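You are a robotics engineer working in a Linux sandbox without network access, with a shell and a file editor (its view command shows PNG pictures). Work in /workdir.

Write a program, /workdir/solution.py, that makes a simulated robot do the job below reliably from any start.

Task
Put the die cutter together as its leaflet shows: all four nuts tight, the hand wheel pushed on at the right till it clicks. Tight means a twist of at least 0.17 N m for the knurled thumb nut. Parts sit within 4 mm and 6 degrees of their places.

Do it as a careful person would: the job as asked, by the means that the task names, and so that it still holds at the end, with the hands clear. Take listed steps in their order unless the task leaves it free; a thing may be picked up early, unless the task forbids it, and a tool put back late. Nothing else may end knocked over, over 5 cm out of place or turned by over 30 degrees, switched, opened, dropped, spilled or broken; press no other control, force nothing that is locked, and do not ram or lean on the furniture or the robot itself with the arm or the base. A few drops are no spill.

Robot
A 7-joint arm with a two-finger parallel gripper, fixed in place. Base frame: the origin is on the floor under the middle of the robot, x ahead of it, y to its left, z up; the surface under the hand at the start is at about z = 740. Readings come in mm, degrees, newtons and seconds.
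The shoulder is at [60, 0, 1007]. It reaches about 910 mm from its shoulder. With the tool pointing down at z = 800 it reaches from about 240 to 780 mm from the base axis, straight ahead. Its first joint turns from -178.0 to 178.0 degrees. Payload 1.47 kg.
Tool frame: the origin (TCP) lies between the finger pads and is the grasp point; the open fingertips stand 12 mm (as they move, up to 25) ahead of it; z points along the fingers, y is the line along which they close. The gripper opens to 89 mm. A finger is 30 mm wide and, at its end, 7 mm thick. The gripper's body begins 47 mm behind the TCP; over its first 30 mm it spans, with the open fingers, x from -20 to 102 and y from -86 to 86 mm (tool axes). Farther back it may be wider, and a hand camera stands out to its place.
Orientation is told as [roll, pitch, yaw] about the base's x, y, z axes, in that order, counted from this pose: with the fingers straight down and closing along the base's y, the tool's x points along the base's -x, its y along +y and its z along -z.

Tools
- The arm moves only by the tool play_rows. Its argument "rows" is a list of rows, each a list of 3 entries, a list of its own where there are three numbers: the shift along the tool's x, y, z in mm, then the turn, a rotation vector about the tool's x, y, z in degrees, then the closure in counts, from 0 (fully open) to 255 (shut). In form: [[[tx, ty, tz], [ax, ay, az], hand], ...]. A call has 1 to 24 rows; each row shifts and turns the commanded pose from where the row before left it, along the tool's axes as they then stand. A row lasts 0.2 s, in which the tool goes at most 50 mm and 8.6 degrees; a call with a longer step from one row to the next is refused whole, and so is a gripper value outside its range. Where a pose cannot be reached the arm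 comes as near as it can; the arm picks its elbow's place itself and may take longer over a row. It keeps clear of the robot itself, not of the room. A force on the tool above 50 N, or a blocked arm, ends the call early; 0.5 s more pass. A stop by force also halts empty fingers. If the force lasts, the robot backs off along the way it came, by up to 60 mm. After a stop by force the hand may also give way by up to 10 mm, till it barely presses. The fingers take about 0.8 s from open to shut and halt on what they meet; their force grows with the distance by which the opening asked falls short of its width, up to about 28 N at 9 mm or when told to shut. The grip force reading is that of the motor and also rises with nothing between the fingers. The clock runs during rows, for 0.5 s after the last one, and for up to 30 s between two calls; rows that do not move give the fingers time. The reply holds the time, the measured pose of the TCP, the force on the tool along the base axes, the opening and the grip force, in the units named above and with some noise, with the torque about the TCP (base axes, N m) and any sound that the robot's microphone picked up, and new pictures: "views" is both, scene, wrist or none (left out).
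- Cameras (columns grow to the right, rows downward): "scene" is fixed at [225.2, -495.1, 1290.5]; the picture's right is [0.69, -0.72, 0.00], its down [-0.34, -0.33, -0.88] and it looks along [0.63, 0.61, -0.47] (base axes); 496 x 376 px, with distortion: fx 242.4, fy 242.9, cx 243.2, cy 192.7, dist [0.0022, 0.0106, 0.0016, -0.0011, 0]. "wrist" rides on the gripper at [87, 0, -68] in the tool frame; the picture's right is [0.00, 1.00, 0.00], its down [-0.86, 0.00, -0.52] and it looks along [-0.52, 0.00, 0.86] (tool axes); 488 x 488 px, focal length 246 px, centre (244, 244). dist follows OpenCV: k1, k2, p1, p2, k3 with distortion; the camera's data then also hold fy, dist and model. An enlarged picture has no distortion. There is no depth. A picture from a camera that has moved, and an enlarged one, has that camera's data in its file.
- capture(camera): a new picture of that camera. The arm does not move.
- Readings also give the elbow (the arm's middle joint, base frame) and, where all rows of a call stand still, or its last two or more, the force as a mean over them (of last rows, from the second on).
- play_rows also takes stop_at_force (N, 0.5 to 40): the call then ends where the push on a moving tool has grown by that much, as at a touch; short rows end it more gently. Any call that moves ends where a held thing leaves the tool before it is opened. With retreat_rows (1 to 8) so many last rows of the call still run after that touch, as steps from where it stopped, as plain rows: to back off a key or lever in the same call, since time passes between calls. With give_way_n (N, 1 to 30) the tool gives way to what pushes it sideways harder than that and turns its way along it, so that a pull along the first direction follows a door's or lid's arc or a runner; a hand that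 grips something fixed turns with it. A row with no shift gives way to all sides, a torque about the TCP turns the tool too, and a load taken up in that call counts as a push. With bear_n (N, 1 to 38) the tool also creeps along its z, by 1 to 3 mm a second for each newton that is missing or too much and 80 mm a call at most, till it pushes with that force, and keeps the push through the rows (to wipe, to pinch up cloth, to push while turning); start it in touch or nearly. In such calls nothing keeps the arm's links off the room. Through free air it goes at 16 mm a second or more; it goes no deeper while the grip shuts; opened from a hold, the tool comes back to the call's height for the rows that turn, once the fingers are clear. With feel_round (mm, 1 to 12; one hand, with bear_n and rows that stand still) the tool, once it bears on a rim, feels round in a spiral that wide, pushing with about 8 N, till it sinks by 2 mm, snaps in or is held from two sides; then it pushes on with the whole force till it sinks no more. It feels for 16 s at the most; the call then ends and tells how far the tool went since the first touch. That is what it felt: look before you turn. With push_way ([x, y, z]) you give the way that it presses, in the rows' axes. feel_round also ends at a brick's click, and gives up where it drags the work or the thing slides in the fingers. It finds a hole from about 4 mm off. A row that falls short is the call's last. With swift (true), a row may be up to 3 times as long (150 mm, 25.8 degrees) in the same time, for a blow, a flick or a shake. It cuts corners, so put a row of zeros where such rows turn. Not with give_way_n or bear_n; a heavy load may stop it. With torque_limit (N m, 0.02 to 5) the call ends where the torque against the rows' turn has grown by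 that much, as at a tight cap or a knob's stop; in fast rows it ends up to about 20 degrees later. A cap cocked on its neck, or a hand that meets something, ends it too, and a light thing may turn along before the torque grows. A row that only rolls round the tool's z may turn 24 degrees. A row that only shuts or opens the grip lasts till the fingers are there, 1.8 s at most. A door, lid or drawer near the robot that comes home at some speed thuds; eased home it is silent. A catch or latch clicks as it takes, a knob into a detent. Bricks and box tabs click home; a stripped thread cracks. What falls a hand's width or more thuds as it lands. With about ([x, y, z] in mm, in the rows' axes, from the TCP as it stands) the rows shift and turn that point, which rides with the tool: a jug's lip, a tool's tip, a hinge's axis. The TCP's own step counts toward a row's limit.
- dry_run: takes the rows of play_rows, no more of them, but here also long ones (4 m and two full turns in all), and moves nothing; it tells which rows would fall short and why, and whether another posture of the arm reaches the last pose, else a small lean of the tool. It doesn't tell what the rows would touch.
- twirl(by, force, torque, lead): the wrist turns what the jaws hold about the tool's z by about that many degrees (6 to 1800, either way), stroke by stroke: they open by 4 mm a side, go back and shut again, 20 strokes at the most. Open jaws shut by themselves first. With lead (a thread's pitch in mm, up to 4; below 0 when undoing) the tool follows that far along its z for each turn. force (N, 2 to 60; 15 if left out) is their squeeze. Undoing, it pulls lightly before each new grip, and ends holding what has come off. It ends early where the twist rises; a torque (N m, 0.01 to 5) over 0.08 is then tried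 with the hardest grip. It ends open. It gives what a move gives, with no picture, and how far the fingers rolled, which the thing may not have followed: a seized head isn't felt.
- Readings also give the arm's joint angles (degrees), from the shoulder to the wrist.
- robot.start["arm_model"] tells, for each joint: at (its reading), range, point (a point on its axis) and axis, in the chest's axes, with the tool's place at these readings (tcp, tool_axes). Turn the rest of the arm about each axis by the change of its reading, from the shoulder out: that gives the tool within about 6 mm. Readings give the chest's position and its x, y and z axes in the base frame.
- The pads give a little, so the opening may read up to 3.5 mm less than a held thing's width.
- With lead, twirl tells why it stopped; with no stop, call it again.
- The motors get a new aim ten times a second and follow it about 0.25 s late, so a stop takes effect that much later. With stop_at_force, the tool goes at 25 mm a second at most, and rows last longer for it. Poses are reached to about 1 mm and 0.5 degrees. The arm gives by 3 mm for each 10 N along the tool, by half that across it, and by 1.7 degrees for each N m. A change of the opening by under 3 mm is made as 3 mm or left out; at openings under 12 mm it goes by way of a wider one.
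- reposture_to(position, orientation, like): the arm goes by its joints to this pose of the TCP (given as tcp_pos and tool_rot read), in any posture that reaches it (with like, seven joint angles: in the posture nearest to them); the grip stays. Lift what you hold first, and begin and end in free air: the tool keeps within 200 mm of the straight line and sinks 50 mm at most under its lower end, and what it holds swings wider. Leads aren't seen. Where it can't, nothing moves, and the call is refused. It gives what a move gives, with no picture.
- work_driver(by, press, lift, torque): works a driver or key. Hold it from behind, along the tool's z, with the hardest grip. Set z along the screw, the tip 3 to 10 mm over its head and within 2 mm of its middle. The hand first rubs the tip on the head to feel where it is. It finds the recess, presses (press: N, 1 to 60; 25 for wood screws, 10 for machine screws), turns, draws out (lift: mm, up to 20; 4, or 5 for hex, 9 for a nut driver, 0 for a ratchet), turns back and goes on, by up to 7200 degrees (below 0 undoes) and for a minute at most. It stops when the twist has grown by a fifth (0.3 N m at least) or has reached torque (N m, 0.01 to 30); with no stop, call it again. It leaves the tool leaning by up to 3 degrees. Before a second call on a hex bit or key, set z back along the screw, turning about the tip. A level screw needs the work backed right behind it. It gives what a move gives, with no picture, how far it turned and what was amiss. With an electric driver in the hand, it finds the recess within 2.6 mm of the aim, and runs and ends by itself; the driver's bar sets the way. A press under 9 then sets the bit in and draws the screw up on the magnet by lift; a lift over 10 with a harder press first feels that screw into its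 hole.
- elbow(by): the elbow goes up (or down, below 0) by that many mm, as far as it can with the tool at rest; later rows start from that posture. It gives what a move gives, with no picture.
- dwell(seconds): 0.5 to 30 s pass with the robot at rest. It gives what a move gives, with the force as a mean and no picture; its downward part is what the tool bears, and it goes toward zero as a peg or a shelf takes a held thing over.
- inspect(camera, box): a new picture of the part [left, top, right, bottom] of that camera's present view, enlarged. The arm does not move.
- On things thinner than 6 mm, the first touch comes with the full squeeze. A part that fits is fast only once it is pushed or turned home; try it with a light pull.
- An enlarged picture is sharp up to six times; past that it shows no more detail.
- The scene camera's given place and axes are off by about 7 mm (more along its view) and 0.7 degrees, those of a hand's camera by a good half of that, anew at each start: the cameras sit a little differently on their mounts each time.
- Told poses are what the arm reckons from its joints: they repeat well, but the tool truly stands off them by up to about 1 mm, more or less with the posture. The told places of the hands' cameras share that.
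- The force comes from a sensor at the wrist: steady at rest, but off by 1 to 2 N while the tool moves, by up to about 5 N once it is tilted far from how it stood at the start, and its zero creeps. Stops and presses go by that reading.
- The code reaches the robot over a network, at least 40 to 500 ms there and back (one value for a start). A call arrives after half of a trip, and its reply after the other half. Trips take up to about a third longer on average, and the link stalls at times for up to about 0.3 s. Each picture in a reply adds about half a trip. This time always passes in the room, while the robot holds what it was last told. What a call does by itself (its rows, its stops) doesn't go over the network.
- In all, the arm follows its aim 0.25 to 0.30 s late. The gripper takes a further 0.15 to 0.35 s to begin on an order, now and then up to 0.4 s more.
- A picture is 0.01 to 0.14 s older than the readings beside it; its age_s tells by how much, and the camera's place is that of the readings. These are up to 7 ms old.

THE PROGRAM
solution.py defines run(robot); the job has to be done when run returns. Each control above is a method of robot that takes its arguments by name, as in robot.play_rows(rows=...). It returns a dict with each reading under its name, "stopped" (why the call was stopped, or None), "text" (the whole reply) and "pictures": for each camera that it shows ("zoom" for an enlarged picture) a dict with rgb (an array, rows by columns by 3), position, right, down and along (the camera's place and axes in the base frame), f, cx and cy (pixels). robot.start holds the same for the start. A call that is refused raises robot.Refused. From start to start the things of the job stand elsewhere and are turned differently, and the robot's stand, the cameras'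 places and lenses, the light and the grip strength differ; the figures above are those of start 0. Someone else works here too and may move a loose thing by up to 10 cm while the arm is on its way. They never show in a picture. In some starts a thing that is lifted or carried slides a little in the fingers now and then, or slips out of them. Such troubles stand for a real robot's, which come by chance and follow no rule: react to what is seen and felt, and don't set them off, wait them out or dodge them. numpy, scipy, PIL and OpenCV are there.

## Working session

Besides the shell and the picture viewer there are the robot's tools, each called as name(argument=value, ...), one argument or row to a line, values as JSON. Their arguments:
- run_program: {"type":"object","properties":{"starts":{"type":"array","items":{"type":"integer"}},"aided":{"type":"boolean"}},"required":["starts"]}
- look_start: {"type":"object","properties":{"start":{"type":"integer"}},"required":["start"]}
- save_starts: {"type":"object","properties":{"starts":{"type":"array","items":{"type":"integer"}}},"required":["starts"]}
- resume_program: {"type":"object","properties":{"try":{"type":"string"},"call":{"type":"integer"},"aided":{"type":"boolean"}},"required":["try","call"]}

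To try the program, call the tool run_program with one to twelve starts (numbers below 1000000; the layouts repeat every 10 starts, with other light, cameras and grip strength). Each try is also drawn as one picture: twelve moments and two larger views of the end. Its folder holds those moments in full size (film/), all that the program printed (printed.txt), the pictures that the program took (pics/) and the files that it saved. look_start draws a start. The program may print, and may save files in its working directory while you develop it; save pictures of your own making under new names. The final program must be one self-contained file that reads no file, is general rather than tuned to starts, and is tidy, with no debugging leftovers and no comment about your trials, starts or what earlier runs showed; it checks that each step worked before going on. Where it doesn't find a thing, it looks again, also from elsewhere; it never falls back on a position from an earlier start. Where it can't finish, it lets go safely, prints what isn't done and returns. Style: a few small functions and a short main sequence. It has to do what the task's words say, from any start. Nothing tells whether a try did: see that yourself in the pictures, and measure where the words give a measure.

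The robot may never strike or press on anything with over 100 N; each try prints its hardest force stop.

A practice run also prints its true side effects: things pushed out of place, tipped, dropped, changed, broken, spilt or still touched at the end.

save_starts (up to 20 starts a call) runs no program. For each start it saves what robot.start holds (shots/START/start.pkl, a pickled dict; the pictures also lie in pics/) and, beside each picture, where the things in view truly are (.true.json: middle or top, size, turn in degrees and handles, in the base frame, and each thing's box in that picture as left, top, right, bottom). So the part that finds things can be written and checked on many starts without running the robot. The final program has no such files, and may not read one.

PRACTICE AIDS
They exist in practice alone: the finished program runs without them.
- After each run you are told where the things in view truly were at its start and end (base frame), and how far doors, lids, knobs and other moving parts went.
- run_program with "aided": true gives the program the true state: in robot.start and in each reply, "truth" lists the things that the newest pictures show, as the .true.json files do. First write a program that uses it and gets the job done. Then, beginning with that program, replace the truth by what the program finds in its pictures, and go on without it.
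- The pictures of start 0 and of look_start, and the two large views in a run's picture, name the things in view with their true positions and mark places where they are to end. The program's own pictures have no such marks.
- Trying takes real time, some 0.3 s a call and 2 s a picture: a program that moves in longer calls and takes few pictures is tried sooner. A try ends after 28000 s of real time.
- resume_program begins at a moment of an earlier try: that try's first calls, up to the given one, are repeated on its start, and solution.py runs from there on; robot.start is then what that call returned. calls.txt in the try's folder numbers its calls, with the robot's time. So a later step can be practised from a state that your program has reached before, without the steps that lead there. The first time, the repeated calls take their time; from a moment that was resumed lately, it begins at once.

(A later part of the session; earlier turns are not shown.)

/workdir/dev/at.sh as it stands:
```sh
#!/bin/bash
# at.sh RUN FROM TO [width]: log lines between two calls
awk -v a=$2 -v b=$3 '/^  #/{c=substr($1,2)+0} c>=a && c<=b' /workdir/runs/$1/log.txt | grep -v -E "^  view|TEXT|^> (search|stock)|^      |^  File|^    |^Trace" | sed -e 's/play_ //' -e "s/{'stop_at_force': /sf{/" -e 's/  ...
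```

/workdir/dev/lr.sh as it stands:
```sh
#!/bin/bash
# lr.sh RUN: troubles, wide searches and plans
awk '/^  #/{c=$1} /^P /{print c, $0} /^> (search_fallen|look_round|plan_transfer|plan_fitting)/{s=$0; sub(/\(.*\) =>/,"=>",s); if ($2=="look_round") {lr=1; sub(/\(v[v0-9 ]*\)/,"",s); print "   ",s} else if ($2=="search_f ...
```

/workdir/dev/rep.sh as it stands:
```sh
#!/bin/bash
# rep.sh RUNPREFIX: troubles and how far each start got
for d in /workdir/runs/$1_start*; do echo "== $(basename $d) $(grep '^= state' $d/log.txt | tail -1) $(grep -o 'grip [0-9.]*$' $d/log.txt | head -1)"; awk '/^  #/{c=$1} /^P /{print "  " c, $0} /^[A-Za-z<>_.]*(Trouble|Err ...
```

run_program(
  starts=[30,31,32,33,34,35,36,37,38,39],
)

```text
start 30: the program ran to its end; ended at 2509 s after 1071 calls; force stops 0; side effects: none; picture: runs/022_start30/film.png
truly, at the start (base frame, mm): tall bearing block middle [717.0, 44.0, 763.0], turned 137.0 degrees; tall bearing block middle [707.0, -41.0, 763.0], turned -48.0 degrees; short bearing block middle [582.0, 503.0, 758.0], turned 83.0 degrees; short bearing block middle [391.0, 95.0, 758.0], turned -34.0 degrees; bearing cap middle [641.0, 382.0, 754.0], turned 143.0 degrees; bearing cap middle [342.0, 358.0, 746.0], turned -148.0 degrees; cutting plate middle [701.0, 204.0, 759.0], turned -89.0 degrees; top bridge middle [748.0, 298.0, 761.0], turned -175.0 degrees; black drive roller middle [667.0, -180.0, 762.0], turned -1.0 degrees; steel top roller middle [732.0, -174.0, 762.0], turned -1.0 degrees; hand wheel middle [595.0, -182.0, 775.0], turned -73.0 degrees; knurled thumb nut middle [398.0, 3.0, 747.0], turned -134.0 degrees; knurled thumb nut middle [421.0, -127.0, 747.0], turned -94.0 degrees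; knurled thumb nut middle [525.0, -202.0, 755.0], turned 89.0 degrees; knurled thumb nut middle [462.0, -156.0, 747.0], turned -12.0 degrees; narrow parts board middle [632.0, -182.0, 745.0], turned -91.0 degrees
truly, at the end (base frame, mm): tall bearing block middle [566.0, 72.0, 775.0], turned -90.0 degrees; tall bearing block middle [566.0, -11.0, 775.0], turned -90.0 degrees; short bearing block middle [565.0, 71.0, 816.0], turned 90.0 degrees; short bearing block middle [565.0, -10.0, 816.0], turned -90.0 degrees; bearing cap middle [564.0, -10.0, 841.0], turned 90.0 degrees; bearing cap middle [565.0, 71.0, 841.0], turned 90.0 degrees; cutting plate middle [565.0, 30.0, 809.0], turned -90.0 degrees; top bridge middle [565.0, 30.0, 860.0], turned 90.0 degrees; black drive roller middle [566.0, 25.0, 792.0], turned 0.0 degrees; steel top roller middle [566.0, 30.0, 829.0], turned 180.0 degrees; hand wheel middle [566.0, -35.0, 792.0], turned 0.0 degrees; knurled thumb nut middle [592.0, -11.0, 859.0], turned -164.0 degrees; knurled thumb nut middle [592.0, 71.0, 859.0], turned -89.0 degrees; knurled thumb nut middle [538.0, 71.0, 859.0], turned 127.0 degrees; knurled thumb nut middle [538.0, -11.0, 859.0], turned -4.0 degrees; narrow parts board middle [631.0, -182.0, 745.0], turned -91.0 degrees

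start 31: the program ran to its end; ended at 2110 s after 883 calls; force stops 0; side effects: none; picture: runs/022_start31/film.png
truly, at the start (base frame, mm): tall bearing block middle [405.0, -161.0, 763.0], turned -78.0 degrees; tall bearing block middle [371.0, 166.0, 763.0], turned 120.0 degrees; short bearing block middle [775.0, -53.0, 758.0], turned -158.0 degrees; short bearing block middle [571.0, 298.0, 766.0], turned 37.0 degrees; bearing cap middle [766.0, 39.0, 746.0], turned 144.0 degrees; bearing cap middle [669.0, 397.0, 752.0], turned 30.0 degrees; cutting plate middle [735.0, 170.0, 759.0], turned -90.0 degrees; top bridge middle [828.0, 307.0, 760.0], turned -21.0 degrees; black drive roller middle [720.0, -219.0, 762.0], turned -6.0 degrees; steel top roller middle [785.0, -219.0, 762.0], turned -6.0 degrees; hand wheel middle [648.0, -214.0, 775.0], turned -79.0 degrees; knurled thumb nut middle [492.0, -33.0, 747.0], turned 43.0 degrees; knurled thumb nut middle [442.0, -232.0, 747.0], turned 128.0 degrees; knurled thumb nut middle [454.0, -310.0, 747.0], turned -55.0 degrees; knurled thumb nut middle [552.0, -286.0, 755.0], turned 152.0 degrees
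truly, at the end (base frame, mm): tall bearing block middle [615.0, -61.0, 775.0], turned -90.0 degrees; tall bearing block middle [615.0, 21.0, 775.0], turned 90.0 degrees; short bearing block middle [615.0, 21.0, 816.0], turned -90.0 degrees; short bearing block middle [615.0, -60.0, 816.0], turned 90.0 degrees; bearing cap middle [616.0, -60.0, 841.0], turned 90.0 degrees; cutting plate middle [615.0, -20.0, 809.0], turned -90.0 degrees; top bridge middle [615.0, -20.0, 860.0], turned 90.0 degrees; black drive roller middle [615.0, -26.0, 792.0], turned 0.0 degrees; hand wheel middle [615.0, -86.0, 792.0], turned 0.0 degrees; knurled thumb nut middle [588.0, -61.0, 859.0], turned 171.0 degrees; knurled thumb nut middle [588.0, 21.0, 859.0], turned 141.0 degrees; knurled thumb nut middle [642.0, 21.0, 859.0], turned -15.0 degrees; knurled thumb nut middle [642.0, -61.0, 859.0], turned -172.0 degrees; narrow parts board middle [684.0, -218.0, 745.0], turned -96.0 degrees; wide parts board middle [675.0, 245.0, 748.0], turned -90.0 degrees

start 32: the program ran to its end; ended at 2496 s after 1121 calls; force stops 0; side effects: none; picture: runs/022_start32/film.png
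truly, at the start (base frame, mm): tall bearing block middle [487.0, -1.0, 763.0], turned 15.0 degrees; tall bearing block middle [650.0, -8.0, 753.0], turned -84.0 degrees; short bearing block middle [613.0, 530.0, 758.0], turned -94.0 degrees; short bearing block middle [630.0, 185.0, 751.0], turned -90.0 degrees; bearing cap middle [739.0, 94.0, 746.0], turned -170.0 degrees; bearing cap middle [464.0, 119.0, 746.0], turned -48.0 degrees; cutting plate middle [729.0, 271.0, 759.0], turned -90.0 degrees; top bridge middle [780.0, 379.0, 761.0], turned -147.0 degrees; black drive roller middle [709.0, -122.0, 762.0], turned 0.0 degrees; steel top roller middle [774.0, -115.0, 762.0], turned 0.0 degrees; hand wheel middle [637.0, -125.0, 775.0], turned -72.0 degrees; knurled thumb nut middle [545.0, -21.0, 747.0], turned 147.0 degrees; knurled thumb nut middle [484.0, -136.0, 747.0], turned 165.0 degrees; knurled thumb nut middle [447.0, -200.0, 747.0], turned -172.0 degrees; knurled thumb nut middle [529.0, -249.0, 747.0], turned -1.0 degrees
truly, at the end (base frame, mm): tall bearing block middle [615.0, 121.0, 775.0], turned -90.0 degrees; short bearing block middle [615.0, 121.0, 816.0], turned -90.0 degrees; short bearing block middle [615.0, 39.0, 816.0], turned -90.0 degrees; bearing cap middle [615.0, 121.0, 841.0], turned 90.0 degrees; cutting plate middle [614.0, 81.0, 809.0], turned -90.0 degrees; top bridge middle [614.0, 81.0, 860.0], turned 90.0 degrees; black drive roller middle [615.0, 74.0, 792.0], turned 0.0 degrees; steel top roller middle [615.0, 80.0, 829.0], turned 0.0 degrees; knurled thumb nut middle [642.0, 121.0, 859.0], turned 45.0 degrees; knurled thumb nut middle [642.0, 39.0, 859.0], turned 162.0 degrees; knurled thumb nut middle [588.0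, 121.0, 859.0], turned -120.0 degrees; knurled thumb nut middle [588.0, 39.0, 859.0], turned 14.0 degrees; narrow parts board middle [674.0, -125.0, 745.0], turned -90.0 degrees

start 33: the program ran to its end; ended at 2329 s after 911 calls; force stops 0; side effects: none; picture: runs/022_start33/film.png
truly, at the start (base frame, mm): tall bearing block middle [436.0, -32.0, 763.0], turned 100.0 degrees; tall bearing block middle [478.0, 161.0, 763.0], turned 103.0 degrees; short bearing block middle [547.0, 364.0, 766.0], turned 112.0 degrees; short bearing block middle [461.0, 481.0, 758.0], turned 3.0 degrees; bearing cap middle [661.0, 373.0, 754.0], turned 106.0 degrees; bearing cap middle [701.0, 188.0, 751.0], turned -159.0 degrees; cutting plate middle [735.0, 270.0, 759.0], turned -90.0 degrees; top bridge middle [815.0, 367.0, 761.0], turned -14.0 degrees; black drive roller middle [717.0, -168.0, 762.0], turned -8.0 degrees; steel top roller middle [782.0, -170.0, 762.0], turned -8.0 degrees; hand wheel middle [645.0, -160.0, 775.0], turned -81.0 degrees; knurled thumb nut middle [586.0, -87.0, 755.0], turned 82.0 degrees; knurled thumb nut middle [566.0, -131.0, 755.0], turned 137.0 degrees; knurled thumb nut middle [413.0, -101.0, 747.0], turned 106.0 degrees; knurled thumb nut middle [545.0, -240.0, 750.0], turned 4.0 degrees; narrow parts board middle [682.0, -165.0, 745.0], turned -98.0 degrees
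truly, at the end (base frame, mm): tall bearing block middle [615.0, 121.0, 775.0], turned 90.0 degrees; tall bearing block middle [615.0, 39.0, 775.0], turned 90.0 degrees; short bearing block middle [615.0, 122.0, 816.0], turned 90.0 degrees; short bearing block middle [615.0, 39.0, 816.0], turned -90.0 degrees; bearing cap middle [614.0, 121.0, 841.0], turned 90.0 degrees; bearing cap middle [614.0, 39.0, 841.0], turned -90.0 degrees; cutting plate middle [616.0, 80.0, 809.0], turned -90.0 degrees; top bridge middle [615.0, 81.0, 860.0], turned -90.0 degrees; black drive roller middle [615.0, 74.0, 792.0], turned 0.0 degrees; knurled thumb nut middle [642.0, 39.0, 859.0], turned 42.0 degrees; knurled thumb nut middle [588.0, 39.0, 859.0], turned 146.0 degrees; knurled thumb nut middle [642.0, 121.0, 859.0], turned 100.0 degrees; knurled thumb nut middle [588.0, 121.0, 859.0], turned 80.0 degrees; narrow parts board middle [682.0, -165.0, 745.0], turned -98.0 degrees

start 34: the program ran to its end; ended at 2148 s after 805 calls; force stops 0; side effects: none; picture: runs/022_start34/film.png
truly, at the start (base frame, mm): tall bearing block middle [652.0, -148.0, 763.0], turned -64.0 degrees; tall bearing block middle [664.0, 236.0, 771.0], turned 43.0 degrees; short bearing block middle [517.0, 403.0, 758.0], turned 32.0 degrees; short bearing block middle [746.0, -101.0, 758.0], turned 9.0 degrees; bearing cap middle [674.0, 329.0, 754.0], turned 9.0 degrees; bearing cap middle [524.0, 182.0, 754.0], turned 33.0 degrees; cutting plate middle [701.0, 119.0, 759.0], turned -89.0 degrees; top bridge middle [769.0, 294.0, 761.0], turned 58.0 degrees; black drive roller middle [674.0, -295.0, 762.0], turned -2.0 degrees; steel top roller middle [739.0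, -290.0, 762.0], turned -2.0 degrees; hand wheel middle [602.0, -295.0, 775.0], turned -74.0 degrees; knurled thumb nut middle [503.0, -178.0, 747.0], turned 148.0 degrees; knurled thumb nut middle [404.0, -227.0, 747.0], turned -25.0 degrees; knurled thumb nut middle [460.0, -257.0, 747.0], turned -146.0 degrees; knurled thumb nut middle [506.0, -327.0, 755.0], turned 59.0 degrees; narrow parts board middle [640.0, -296.0, 745.0], turned -92.0 degrees
truly, at the end (base frame, mm): tall bearing block middle [565.0, -111.0, 775.0], turned -90.0 degrees; tall bearing block middle [565.0, -29.0, 775.0], turned 90.0 degrees; short bearing block middle [565.0, -110.0, 816.0], turned -90.0 degrees; short bearing block middle [565.0, -28.0, 816.0], turned 90.0 degrees; bearing cap middle [564.0, -29.0, 841.0], turned -90.0 degrees; bearing cap middle [565.0, -111.0, 841.0], turned 90.0 degrees; cutting plate middle [565.0, -69.0, 809.0], turned -90.0 degrees; top bridge middle [565.0, -70.0, 860.0], turned -90.0 degrees; black drive roller middle [565.0, -76.0, 792.0], turned 0.0 degrees; steel top roller middle [565.0, -71.0, 829.0], turned -180.0 degrees; knurled thumb nut middle [592.0, -111.0, 859.0], turned 129.0 degrees; knurled thumb nut middle [538.0, -29.0, 859.0], turned -50.0 degrees; knurled thumb nut middle [538.0, -111.0, 859.0], turned -95.0 degrees; knurled thumb nut middle [592.0, -29.0, 859.0], turned 112.0 degrees; wide parts board middle [640.0, 193.0, 748.0], turned -89.0 degrees

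start 35: the program ran to its end; ended at 3013 s after 1504 calls; force stops 0; side effects: dc nut1 on the floor; picture: runs/022_start35/film.png
truly, at the start (base frame, mm): tall bearing block middle [560.0, 256.0, 771.0], turned -97.0 degrees; tall bearing block middle [663.0, 80.0, 747.0], turned -93.0 degrees; short bearing block middle [411.0, 58.0, 758.0], turned -71.0 degrees; short bearing block middle [344.0, 120.0, 758.0], turned 177.0 degrees; bearing cap middle [603.0, 328.0, 754.0], turned -167.0 degrees; bearing cap middle [501.0, 367.0, 754.0], turned 113.0 degrees; cutting plate middle [677.0, 168.0, 759.0], turned -93.0 degrees; top bridge middle [698.0, 280.0, 761.0], turned 28.0 degrees; black drive roller middle [674.0, -243.0, 762.0], turned 1.0 degrees; steel top roller middle [739.0, -234.0, 762.0], turned 1.0 degrees; hand wheel middle [602.0, -247.0, 775.0], turned -71.0 degrees; knurled thumb nut middle [516.0, -214.0, 755.0], turned 5.0 degrees; knurled thumb nut middle [383.0, -224.0, 747.0], turned 61.0 degrees; knurled thumb nut middle [544.0, -287.0, 755.0], turned 149.0 degrees; knurled thumb nut middle [314.0, -202.0, 747.0], turned -5.0 degrees
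truly, at the end (base frame, mm): tall bearing block middle [565.0, -62.0, 775.0], turned -90.0 degrees; tall bearing block middle [564.0, 22.0, 775.0], turned 90.0 degrees; short bearing block middle [565.0, -61.0, 816.0], turned -90.0 degrees; short bearing block middle [564.0, 21.0, 816.0], turned 90.0 degrees; bearing cap middle [564.0, 21.0, 841.0], turned 90.0 degrees; bearing cap middle [565.0, -61.0, 841.0], turned -90.0 degrees; cutting plate middle [566.0, -19.0, 809.0], turned -90.0 degrees; top bridge middle [565.0, -20.0, 860.0], turned 90.0 degrees; hand wheel middle [601.0, -247.0, 775.0], turned -71.0 degrees; knurled thumb nut middle [592.0, 21.0, 859.0], turned 58.0 degrees; knurled thumb nut middle [592.0, -61.0, 859.0], turned 76.0 degrees; knurled thumb nut middle [538.0, -61.0, 859.0], turned 25.0 degrees; wide parts board middle [622.0, 246.0, 748.0], turned -93.0 degrees; narrow parts board middle [639.0, -246.0, 745.0], turned -89.0 degrees

start 36: the program ran to its end; ended at 1953 s after 834 calls; force stops 0; side effects: none; picture: runs/022_start36/film.png
truly, at the start (base frame, mm): tall bearing block middle [683.0, 73.0, 763.0], turned 135.0 degrees; tall bearing block middle [693.0, 184.0, 763.0], turned 53.0 degrees; short bearing block middle [382.0, 283.0, 758.0], turned -93.0 degrees; short bearing block middle [369.0, 414.0, 758.0], turned 50.0 degrees; bearing cap middle [459.0, 381.0, 746.0], turned -107.0 degrees; bearing cap middle [464.0, 611.0, 746.0], turned 136.0 degrees; cutting plate middle [700.0, 321.0, 759.0], turned -89.0 degrees; top bridge middle [679.0, 514.0, 761.0], turned -77.0 degrees; black drive roller middle [677.0, -78.0, 762.0], turned -2.0 degrees; steel top roller middle [742.0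, -73.0, 762.0], turned -2.0 degrees; hand wheel middle [605.0, -78.0, 775.0], turned -74.0 degrees; knurled thumb nut middle [399.0, 71.0, 747.0], turned -76.0 degrees; knurled thumb nut middle [563.0, -2.0, 755.0], turned 105.0 degrees; knurled thumb nut middle [407.0, -18.0, 747.0], turned 20.0 degrees; knurled thumb nut middle [451.0, -166.0, 747.0], turned -15.0 degrees; snap button middle [518.0, -320.0, 752.0], turned 90.0 degrees
truly, at the end (base frame, mm): tall bearing block middle [565.0, 171.0, 775.0], turned 90.0 degrees; tall bearing block middle [565.0, 89.0, 775.0], turned 90.0 degrees; short bearing block middle [565.0, 172.0, 816.0], turned -90.0 degrees; short bearing block middle [565.0, 89.0, 816.0], turned -90.0 degrees; bearing cap middle [565.0, 171.0, 841.0], turned -90.0 degrees; bearing cap middle [566.0, 89.0, 841.0], turned 90.0 degrees; cutting plate middle [565.0, 130.0, 809.0], turned -90.0 degrees; top bridge middle [565.0, 130.0, 860.0], turned -90.0 degrees; black drive roller middle [565.0, 124.0, 792.0], turned 0.0 degrees; steel top roller middle [566.0, 130.0, 829.0], turned -180.0 degrees; hand wheel middle [565.0, 64.0, 792.0], turned 0.0 degrees; knurled thumb nut middle [592.0, 89.0, 859.0], turned -111.0 degrees; knurled thumb nut middle [538.0, 171.0, 859.0], turned 90.0 degrees; knurled thumb nut middle [592.0, 171.0, 859.0], turned 15.0 degrees; knurled thumb nut middle [538.0, 89.0, 859.0], turned 58.0 degrees; narrow parts board middle [642.0, -79.0, 745.0], turned -92.0 degrees

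start 37: the program ran to its end; ended at 2004 s after 856 calls; force stops 0; side effects: none; picture: runs/022_start37/film.png
truly, at the start (base frame, mm): tall bearing block middle [409.0, 130.0, 763.0], turned -56.0 degrees; tall bearing block middle [493.0, -133.0, 763.0], turned 56.0 degrees; short bearing block middle [769.0, -11.0, 758.0], turned -80.0 degrees; short bearing block middle [384.0, 304.0, 758.0], turned -28.0 degrees; bearing cap middle [602.0, 362.0, 754.0], turned -71.0 degrees; bearing cap middle [490.0, 140.0, 746.0], turned 145.0 degrees; cutting plate middle [752.0, 178.0, 759.0], turned -87.0 degrees; top bridge middle [812.0, 325.0, 761.0], turned -144.0 degrees; black drive roller middle [705.0, -268.0, 762.0], turned 0.0 degrees; steel top roller middle [770.0, -261.0, 762.0], turned 0.0 degrees; hand wheel middle [633.0, -270.0, 775.0], turned -73.0 degrees; knurled thumb nut middle [495.0, -29.0, 747.0], turned 94.0 degrees; knurled thumb nut middle [363.0, -131.0, 747.0], turned 129.0 degrees; knurled thumb nut middle [424.0, -166.0, 747.0], turned 138.0 degrees; knurled thumb nut middle [508.0, -287.0, 747.0], turned -71.0 degrees
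truly, at the end (base frame, mm): tall bearing block middle [615.0, 21.0, 775.0], turned -90.0 degrees; tall bearing block middle [615.0, -61.0, 775.0], turned 90.0 degrees; short bearing block middle [614.0, 21.0, 816.0], turned -90.0 degrees; short bearing block middle [615.0, -60.0, 816.0], turned -90.0 degrees; bearing cap middle [614.0, 21.0, 841.0], turned -90.0 degrees; bearing cap middle [615.0, -61.0, 841.0], turned 90.0 degrees; cutting plate middle [616.0, -19.0, 809.0], turned -90.0 degrees; top bridge middle [616.0, -20.0, 860.0], turned 90.0 degrees; black drive roller middle [615.0, -26.0, 792.0], turned 0.0 degrees; steel top roller middle [614.0, -20.0, 829.0], turned -180.0 degrees; hand wheel middle [615.0, -86.0, 792.0], turned 0.0 degrees; knurled thumb nut middle [642.0, -61.0, 859.0], turned -143.0 degrees; knurled thumb nut middle [588.0, -61.0, 859.0], turned 133.0 degrees; knurled thumb nut middle [588.0, 21.0, 859.0], turned 135.0 degrees; knurled thumb nut middle [642.0, 21.0, 859.0], turned -68.0 degrees

start 38: the program ran to its end; ended at 2110 s after 894 calls; force stops 0; side effects: none; picture: runs/022_start38/film.png
truly, at the start (base frame, mm): tall bearing block middle [445.0, 262.0, 763.0], turned -161.0 degrees; tall bearing block middle [745.0, 25.0, 763.0], turned -10.0 degrees; short bearing block middle [514.0, 353.0, 766.0], turned -164.0 degrees; short bearing block middle [666.0, 106.0, 758.0], turned 159.0 degrees; bearing cap middle [726.0, 449.0, 754.0], turned 143.0 degrees; bearing cap middle [604.0, 505.0, 746.0], turned 67.0 degrees; cutting plate middle [695.0, 244.0, 759.0], turned -88.0 degrees; top bridge middle [784.0, 347.0, 759.0], turned -87.0 degrees; black drive roller middle [659.0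, -172.0, 762.0], turned 0.0 degrees; steel top roller middle [724.0, -165.0, 762.0], turned 0.0 degrees; hand wheel middle [587.0, -175.0, 775.0], turned -72.0 degrees; knurled thumb nut middle [463.0, 21.0, 747.0], turned 90.0 degrees; knurled thumb nut middle [502.0, -102.0, 755.0], turned -82.0 degrees; knurled thumb nut middle [376.0, -104.0, 747.0], turned -90.0 degrees; knurled thumb nut middle [441.0, -218.0, 747.0], turned -148.0 degrees
truly, at the end (base frame, mm): tall bearing block middle [565.0, -11.0, 775.0], turned 90.0 degrees; tall bearing block middle [565.0, 71.0, 775.0], turned -90.0 degrees; short bearing block middle [565.0, 71.0, 816.0], turned 90.0 degrees; short bearing block middle [565.0, -10.0, 816.0], turned 90.0 degrees; bearing cap middle [564.0, -11.0, 841.0], turned 90.0 degrees; bearing cap middle [565.0, 70.0, 841.0], turned 90.0 degrees; cutting plate middle [566.0, 31.0, 809.0], turned -90.0 degrees; top bridge middle [565.0, 30.0, 860.0], turned -90.0 degrees; black drive roller middle [565.0, 24.0, 792.0], turned 0.0 degrees; steel top roller middle [565.0, 30.0, 829.0], turned 180.0 degrees; hand wheel middle [565.0, -36.0, 792.0], turned 0.0 degrees; knurled thumb nut middle [538.0, -11.0, 859.0], turned -121.0 degrees; knurled thumb nut middle [592.0, 71.0, 859.0], turned -80.0 degrees; knurled thumb nut middle [592.0, -11.0, 859.0], turned -89.0 degrees; knurled thumb nut middle [538.0, 71.0, 859.0], turned -116.0 degrees; narrow parts board middle [625.0, -175.0, 745.0], turned -90.0 degrees

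start 39: the program ran to its end; ended at 3157 s after 1433 calls; force stops 0; side effects: none; picture: runs/022_start39/film.png
truly, at the start (base frame, mm): tall bearing block middle [706.0, 149.0, 763.0], turned 83.0 degrees; tall bearing block middle [680.0, 23.0, 763.0], turned 175.0 degrees; short bearing block middle [619.0, 182.0, 764.0], turned -22.0 degrees; short bearing block middle [445.0, 179.0, 758.0], turned 11.0 degrees; bearing cap middle [651.0, 424.0, 754.0], turned -172.0 degrees; bearing cap middle [749.0, 372.0, 754.0], turned 138.0 degrees; cutting plate middle [684.0, 267.0, 759.0], turned -90.0 degrees; top bridge middle [605.0, 548.0, 753.0], turned -56.0 degrees; black drive roller middle [673.0, -124.0, 762.0], turned -1.0 degrees; steel top roller middle [738.0, -118.0, 762.0], turned -1.0 degrees; hand wheel middle [601.0, -126.0, 775.0], turned -73.0 degrees; knurled thumb nut middle [362.0, 4.0, 747.0], turned 79.0 degrees; knurled thumb nut middle [532.0, -103.0, 755.0], turned 89.0 degrees; knurled thumb nut middle [465.0, -83.0, 747.0], turned 120.0 degrees; knurled thumb nut middle [448.0, -129.0, 747.0], turned -24.0 degrees
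truly, at the end (base frame, mm): tall bearing block middle [565.0, 121.0, 775.0], turned 90.0 degrees; tall bearing block middle [565.0, 40.0, 775.0], turned 90.0 degrees; short bearing block middle [565.0, 40.0, 816.0], turned -90.0 degrees; short bearing block middle [565.0, 120.0, 816.0], turned -90.0 degrees; bearing cap middle [564.0, 122.0, 841.0], turned 90.0 degrees; bearing cap middle [565.0, 40.0, 841.0], turned 90.0 degrees; cutting plate middle [565.0, 79.0, 809.0], turned -89.0 degrees; top bridge middle [565.0, 80.0, 860.0], turned -90.0 degrees; black drive roller middle [565.0, 74.0, 792.0], turned 0.0 degrees; steel top roller middle [565.0, 81.0, 829.0], turned -180.0 degrees; hand wheel middle [565.0, 14.0, 792.0], turned 180.0 degrees; knurled thumb nut middle [592.0, 121.0, 859.0], turned 69.0 degrees; knurled thumb nut middle [538.0, 39.0, 859.0], turned 84.0 degrees; knurled thumb nut middle [538.0, 121.0, 859.0], turned 120.0 degrees; knurled thumb nut middle [592.0, 39.0, 859.0], turned -27.0 degrees; narrow parts board middle [638.0, -126.0, 745.0], turned -91.0 degrees
```

```bash
cd /workdir; bash dev/rep.sh 022; for d in runs/022_start*; do echo $d $(grep -c 'plan_slide' $d/log.txt) $(grep '^> best' $d/log.txt | tail -1 | cut -c1-90) $(grep -c -E 'heard:.*(snap|click)' $d/log.txt); done
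```

```text
== 022_start30 = state 1070 15 grip 28.1
  #103 P Trying again: the tall block slipped out of the fingers.
  #370 P Trying again: the short block slipped out of the fingers.
  #412 P Trying again: the short block slipped out of the fingers.
  #715 P Trying again: the bridge slipped out of the fingers.
== 022_start31 = state 882 15 grip 28.0
== 022_start32 = state 1120 15 grip 27.1
  #100 P Trying again: the tall block slipped out of the fingers.
  #523 P Trying again: the short block slipped out of the fingers.
== 022_start33 = state 910 15 grip 28.5
  #454 P Trying again: the bridge is no longer where it was.
  #566 P Trying again: the fingers missed the nut.
== 022_start34 = state 804 15 grip 26.8
== 022_start35 = state 1503 13 grip 27.4
  #160 P Trying again: the tall block slipped out of the fingers.
  #556 P Trying again: the cap slipped out of the fingers.
  #735 P Trying again: the nut slipped out of the fingers.
  #777 P Trying again: the nut slipped out of the fingers.
  #856 P Trying again: the nut slipped out of the fingers.
  #1153 P Trying again: the nut slipped out of the fingers.
  #1502 P Giving up: the nut was not found. Not fitted: nut, hand wheel.
== 022_start36 = state 833 15 grip 28.3
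== 022_start37 = state 855 15 grip 27.9
== 022_start38 = state 893 15 grip 28.0
== 022_start39 = state 1432 15 grip 28.0
  #858 P Trying again: the hand wheel sits askew in the fingers.
  #1272 P Trying again: the hand wheel does not click on.
  #1336 P Trying again: the hand wheel sits askew in the fingers.
runs/022_start30 0 > best => cutting plate[566.1 30.8 809.7 0.8 0.4 -0.7]s0.79 cpu8 2
runs/022_start31 0 > best => cutting plate[614.2 -18.7 809.4 -0.8 0.8 -0.7]s0.85 cpu5 2
runs/022_start32 0 > best => cutting plate[613.6 81. 809.3 -2.1 0.5 -0.1]s0.91 cpu6 1
runs/022_start33 0 > best => cutting plate[615.5 80.6 809.4 -2.9 0.5 -0.8]s0.74 cpu8 1
runs/022_start34 0 > best => cutting plate[565.1 -68.2 808.9 0.3 0.6 -0.5]s0.85 cpu6 2
runs/022_start35 0 > best => nut[597.1 -62.7 871.8 178.1 -1.7 0.1]s0.33 cpu2 0
runs/022_start36 0 > best => cutting plate[566. 129.6 809.3 -2.6 0.4 -0.6]s0.86 cpu5 1
runs/022_start37 0 > best => cutting plate[615.3 -18.6 809. 0.5 0.3 0.1]s0.76 cpu8 2
runs/022_start38 0 > best => cutting plate[566.4 31.7 809.1 -1.6 0.5 -0.3]s0.85 cpu8 1
runs/022_start39 2 > best => cutting plate[566.3 79.9 809.5 -2. 0.5 0.1]s0.85 cpu7 1
```

```bash
cd /workdir; bash dev/lr.sh 022_start35 | head -40; tail -3 runs/022_start35/printed.txt | cut -c1-300
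```

```text
#160 P the tall block slipped out of the fingers.
 > search => tall block[386 259 747 90 0 37]s0.86 cpu4
 > look_round => (tall block[386 258 747 90 0 37]s0.88 ) cpu5
 > plan_transfer => (grip(w76 b7 [0 17 17 180 45 90 ]) [386 258 747 90 0 37] [360 280 763 0 0 43]) cpu2
#556 P the cap slipped out of the fingers.
 > search => cap[504 354 754 -0 0 2]s0.91 cpu4
 > look_round => (cap[504 354 754 -0 0 2]s0.95 ) cpu4
 > plan_fitting => (grip(w14 b9 [0 -0 21 180 0 -0 ]) [504 354 754 -0 0 2] None) cpu0
#735 P the nut slipped out of the fingers.
 > search => nut[543 -286 755 1 0 9 ]s0.77 cpu4
 > look_round => (nut[543 -286 755 0 0 9 ]s0.78 ) cpu5
 > plan_fitting => (grip(w22 b9 [0 -0 22 180 0 -0 ]) [543 -286 755 -0 0 -21 ] None) cpu0
#777 P the nut slipped out of the fingers.
 > search => nut[543 -327 755 -179 -0 180 ]s0.82 cpu5
 > look_round => (nut[543 -328 755 -179 -0 180 ]s0.69 ) cpu5
 > plan_transfer => (grip(w22 b4 [1 0 -23 0 -15 180 ]) [543 -328 755 -179 1 60 ] [360 370 761 -180 75 -129 ]) cpu15
#856 P the nut slipped out of the fingers.
 > search => nut[449 359 743 1 -0 -0 ]s0.73 cpu10
 > look_round => (nut[449 359 743 6 -1 -0]s0.37 ) cpu10
 > plan_fitting => (grip(w22 b9 [0 -0 22 180 0 -0 ]) [313 -201 748 -0 -0 -45 ] None) cpu1
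#1153 P the nut slipped out of the fingers.
 > search => nut[566 -81 760 178 86 82 ]s0.04 cpu7
 > search_fallen => nut[592 -60 873 -179 -2 9 ]s0.32 cpu40
 > look_round => (nut[593 -59 875 84 -0 167]s0.27 ) cpu66
 > search => nut[547 -91 759 -1 88 82]s0.04 cpu5
 > search_fallen => nut[599 -64 877 97 -0 -98]s0.29 cpu42
 > look_round => (nut[598 -63 873 178 -4 0]s0.30 ) cpu63
 > search => nut[635 -59 753 179 87 171]s0.03 cpu4
 > search_fallen => nut[592 -59 872 178 -0 9 ]s0.31 cpu42
 > look_round => (nut[593 -62 871 13 0 24 ]s0.24 ) cpu65
 > search => nut[635 -47 763 0 86 9]s0.03 cpu5
 > search_fallen => nut[596 -62 874 -1 7 -0]s0.27 cpu46
 > look_round => (nut[597 -62 871 178 -1 0]s0.33 ) cpu67
#1502 P Giving up: the nut was not found Not fitted: nut, hand wheel.
```

```bash
cd /workdir; bash dev/at.sh 022_start35 720 785 170 | cut -d'|' -f1 | grep -v -E '^> (best|make_sure|locate|look_round)' | head -70
```

```text
 #720 t1243 1 [587.4,-276.0,921.4] [0.1,-0.2,104.5] F [0.0,-0.4,0.7] w 88.8 
 #722 t1246 12 [531.8,-244.1,921.7] [0.1,0.2,-165.5] F [0.0,-0.5,0.3] w 88.8 
 #723 t1247 1 [532.0,-244.2,921.6] [0.1,0.2,-165.6] F [0.0,-0.4,0.4] w 88.8 
> plan_fitting ( nut[542.5 -286.9 755.4 -1.6 0.1 9. ]s0.74 [537.9 -60.5 866. -0. 0. 0. ]) => (grip(w22.5 b9.5 [0. -0. 22.5 180. 0. -0. ]) [542.5 -286.9 755.4 -0.1 -1.6 -8
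 #725 t1251 1 [532.0,-244.2,921.6] [0.1,0.2,-165.6] F [0.2,-0.7,0.5] w 36.0 
 #726 t1252 1 [531.9,-244.4,934.7] [0.1,0.2,-165.6] F [0.0,-0.6,0.6] w 36.0 
 #727 t1256 13 [542.5,-286.3,934.2] [0.3,1.5,98.7] F [-0.2,-0.6,0.7] w 36.0 
 #728 t1257 3 [542.3,-287.9,828.3] [0.1,1.7,98.9] F [-0.1,-0.7,0.7] w 36.0 
 #729 t1258 1 [542.0,-287.3,828.0] [0.1,1.7,98.9] F [-0.1,-0.7,0.7] w 36.0 
> likeness take nut 0.78 
 #731 t1261 13 sf{8} [541.7,-287.5,777.1] [0.2,0.1,99.4] F [-0.2,-0.6,0.5] w 36.0 
 #732 t1262 1 [542.0,-288.0,778.6] [0.2,0.1,98.9] F [-0.3,-0.7,0.2] w 36.0 
 #733 t1263 1 [542.0,-288.0,778.7] [0.2,0.1,98.9] F [-0.3,-0.6,0.6] w 22.8 
 #734 t1264 2 [542.0,-288.0,778.7] [0.2,0.1,98.9] F [-0.3,-0.7,0.6] w 22.8 
> take ( nut[542.5 -286.9 755.4 -1.6 0.1 9. ]s0.74 (v137 v138) grip(w22.5 b9.5 [0. -0. 22.5 180. 0. -0. ]) [542.5 -286.9 755.4 -0.1 -1.6 -81. ]) => None
 #735 t1266 7 sf{20} [542.3,-288.0,803.9] [0.2,0.2,98.9] F [-0.4,-0.3,0.7] w 0.0 STOP row 6: the held thing left the tool; the commanded pose is now the measured one 
P Trying again: the nut slipped out of the fingers.
 #736 t1267 4 [541.8,-287.6,933.5] [0.2,0.1,98.9] F [-0.3,-0.5,0.3] w 0.0 
 #737 t1269 7 [572.6,-33.1,934.8] [-0.2,0.1,127.8] F [0.0,-0.2,0.7] w 0.0 
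 #738 t1270 1 [573.1,-34.1,922.0] [0.2,-0.1,127.8] F [0.4,-0.6,0.5] w 0.0 
 #739 t1272 1 [572.8,-34.2,921.7] [0.2,-0.2,127.8] F [0.1,-0.5,0.5] w 88.8 
 #740 t1273 1 [572.8,-34.2,921.7] [0.2,-0.2,127.8] F [0.1,-0.5,0.4] w 88.8 
 #742 t1276 12 [509.6,-25.8,922.2] [0.3,0.2,-142.1] F [0.1,-0.4,0.4] w 88.8 
 #743 t1277 1 [509.7,-25.9,922.0] [0.3,0.2,-142.3] F [0.3,-0.3,0.4] w 88.8 
> likeness sits nut 0.00 [-0.3 -0.2 0.1 -0.4 -0.9 -0. ]
> sits ( nut [-27. -41. 126. 0. 0. 0.]) => False
= state 744 11
= state 744 11
 #745 t1282 24 [561.2,-303.8,922.3] [0.4,0.2,43.9] F [0.3,-0.5,0.2] w 88.8 
 #746 t1283 2 [565.6,-326.3,922.8] [0.4,0.2,29.2] F [0.2,-0.6,0.5] w 88.8 
 #747 t1284 1 [565.5,-326.8,922.5] [0.3,0.2,29.3] F [-0.1,-0.5,0.6] w 88.8 
 #749 t1286 8 [587.0,-288.5,922.1] [0.0,0.2,89.1] F [0.0,-0.6,0.5] w 88.8 
 #750 t1287 1 [587.2,-288.3,922.0] [0.0,0.1,89.2] F [0.0,-0.7,0.6] w 88.8 
 #752 t1290 9 [565.4,-249.4,921.7] [0.2,0.0,149.4] F [0.0,-0.6,0.6] w 88.8 
 #753 t1290 1 [565.5,-249.7,921.7] [0.2,0.0,149.2] F [-0.1,-0.6,0.5] w 88.8 
 #755 t1293 9 [520.7,-248.8,921.4] [0.0,0.2,-150.4] F [-0.3,-0.6,0.8] w 88.8 
 #756 t1294 1 [520.5,-248.6,921.5] [0.0,0.2,-150.5] F [0.0,-0.6,0.7] w 88.8 
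 #758 t1296 8 [497.9,-287.6,921.7] [0.1,0.2,-90.6] F [-0.1,-0.4,0.8] w 88.8 
 #759 t1297 1 [497.9,-287.4,921.6] [0.1,0.2,-90.7] F [-0.1,-0.4,1.0] w 88.8 
 #761 t1307 22 [586.3,-275.9,921.5] [0.1,0.0,104.0] F [0.0,-0.5,0.8] w 88.8 
 #762 t1307 1 [586.2,-275.7,921.6] [0.1,0.0,104.1] F [0.0,-0.5,0.7] w 88.8 
 #764 t1311 13 [531.5,-243.3,921.2] [0.1,0.1,-165.4] F [-0.1,-0.7,0.5] w 88.8 
 #765 t1312 1 [531.7,-242.8,921.7] [0.1,0.1,-165.6] F [-0.1,-0.7,0.5] w 88.8 
> plan_fitting ( nut[543.7 -286.2 755.4 0.1 0.5 9. ]s0.78 [537.9 -60.5 866. -0. 0. 0. ]) => (grip(w22.5 b9.5 [0. -0. 22.5 180. 0. -0. ]) [543.7 -286.2 755.4 -0.2 0.4 -21.
 #767 t1314 1 [531.7,-242.8,921.7] [0.1,0.1,-165.6] F [0.1,-0.7,0.6] w 37.0 
 #768 t1315 1 [531.6,-242.6,934.2] [0.2,0.1,-165.6] F [-0.1,-0.6,0.3] w 37.0 
 #769 t1316 5 [543.7,-286.5,934.7] [0.0,-0.4,158.9] F [-0.2,-0.6,0.9] w 37.0 
 #770 t1318 3 [543.1,-288.2,827.8] [0.5,-0.5,159.1] F [0.1,-0.8,0.7] w 37.0 
 #771 t1318 1 [542.7,-287.9,827.5] [0.5,-0.5,159.1] F [-0.1,-0.5,0.5] w 37.0 
> likeness take nut 0.75 
 #773 t1322 13 sf{8} [544.0,-287.4,777.2] [0.6,-1.0,159.1] F [-0.1,-0.4,0.4] w 37.0 
 #774 t1323 1 [544.1,-287.4,777.3] [0.6,-1.0,159.1] F [0.0,-0.5,0.7] w 22.8 
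 #775 t1324 2 [544.1,-287.4,777.3] [0.6,-1.0,159.1] F [0.0,-0.6,0.8] w 22.8 
> take ( nut[543.7 -286.2 755.4 0.1 0.5 9. ]s0.78 (v142 v143 v144 v145 v146 v147 v148) grip(w22.5 b9.5 [0. -0. 22.5 180. 0. -0. ]) [543.7 -286.2 755.4 -0.2 0.4 -21. ]) =>
 #776 t1326 7 sf{20} [544.0,-287.0,807.9] [0.6,-1.0,159.1] F [0.0,-0.5,0.4] w 22.8 
 #777 t1328 6 [543.6,-286.8,898.2] [0.6,-1.0,159.1] F [-0.1,-0.1,0.0] w 0.0 STOP row 6: the held thing left the tool; the commanded pose is now the measured one 
! line_up TROUBLE the nut slipped out of the fingers
! lower_on TROUBLE the nut slipped out of the fingers
P Trying again: the nut slipped out of the fingers.
 #778 t1328 1 [543.2,-287.1,934.2] [0.6,-1.0,159.1] F [-0.1,-0.2,0.6] w 0.0 
 #779 t1331 7 [572.8,-33.5,934.3] [0.2,0.2,127.6] F [-0.3,-0.5,0.2] w 0.0 
 #780 t1331 1 [573.2,-33.4,922.6] [-0.1,-0.2,127.8] F [-0.2,-0.4,0.4] w 0.0 
 #781 t1333 1 [573.6,-33.7,922.4] [-0.2,-0.2,127.8] F [-0.1,-0.5,0.8] w 88.8 
 #782 t1334 1 [573.5,-33.7,922.3] [-0.2,-0.2,127.8] F [0.1,-0.4,0.7] w 88.8 
 #784 t1337 12 [509.4,-25.8,922.2] [-0.1,0.2,-141.8] F [0.2,-0.5,0.3] w 88.8 
 #785 t1338 1 [509.3,-25.9,922.2] [-0.2,0.2,-142.0] F [0.1,-0.5,0.5] w 88.8 
> likeness sits nut 0.01 [-0.1 0.2 0.4 -0.5 -1.2 0. ]
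> sits ( nut [-27. -41. 126. 0. 0. 0.]) => False
= state 786 11
= state 786 11
```

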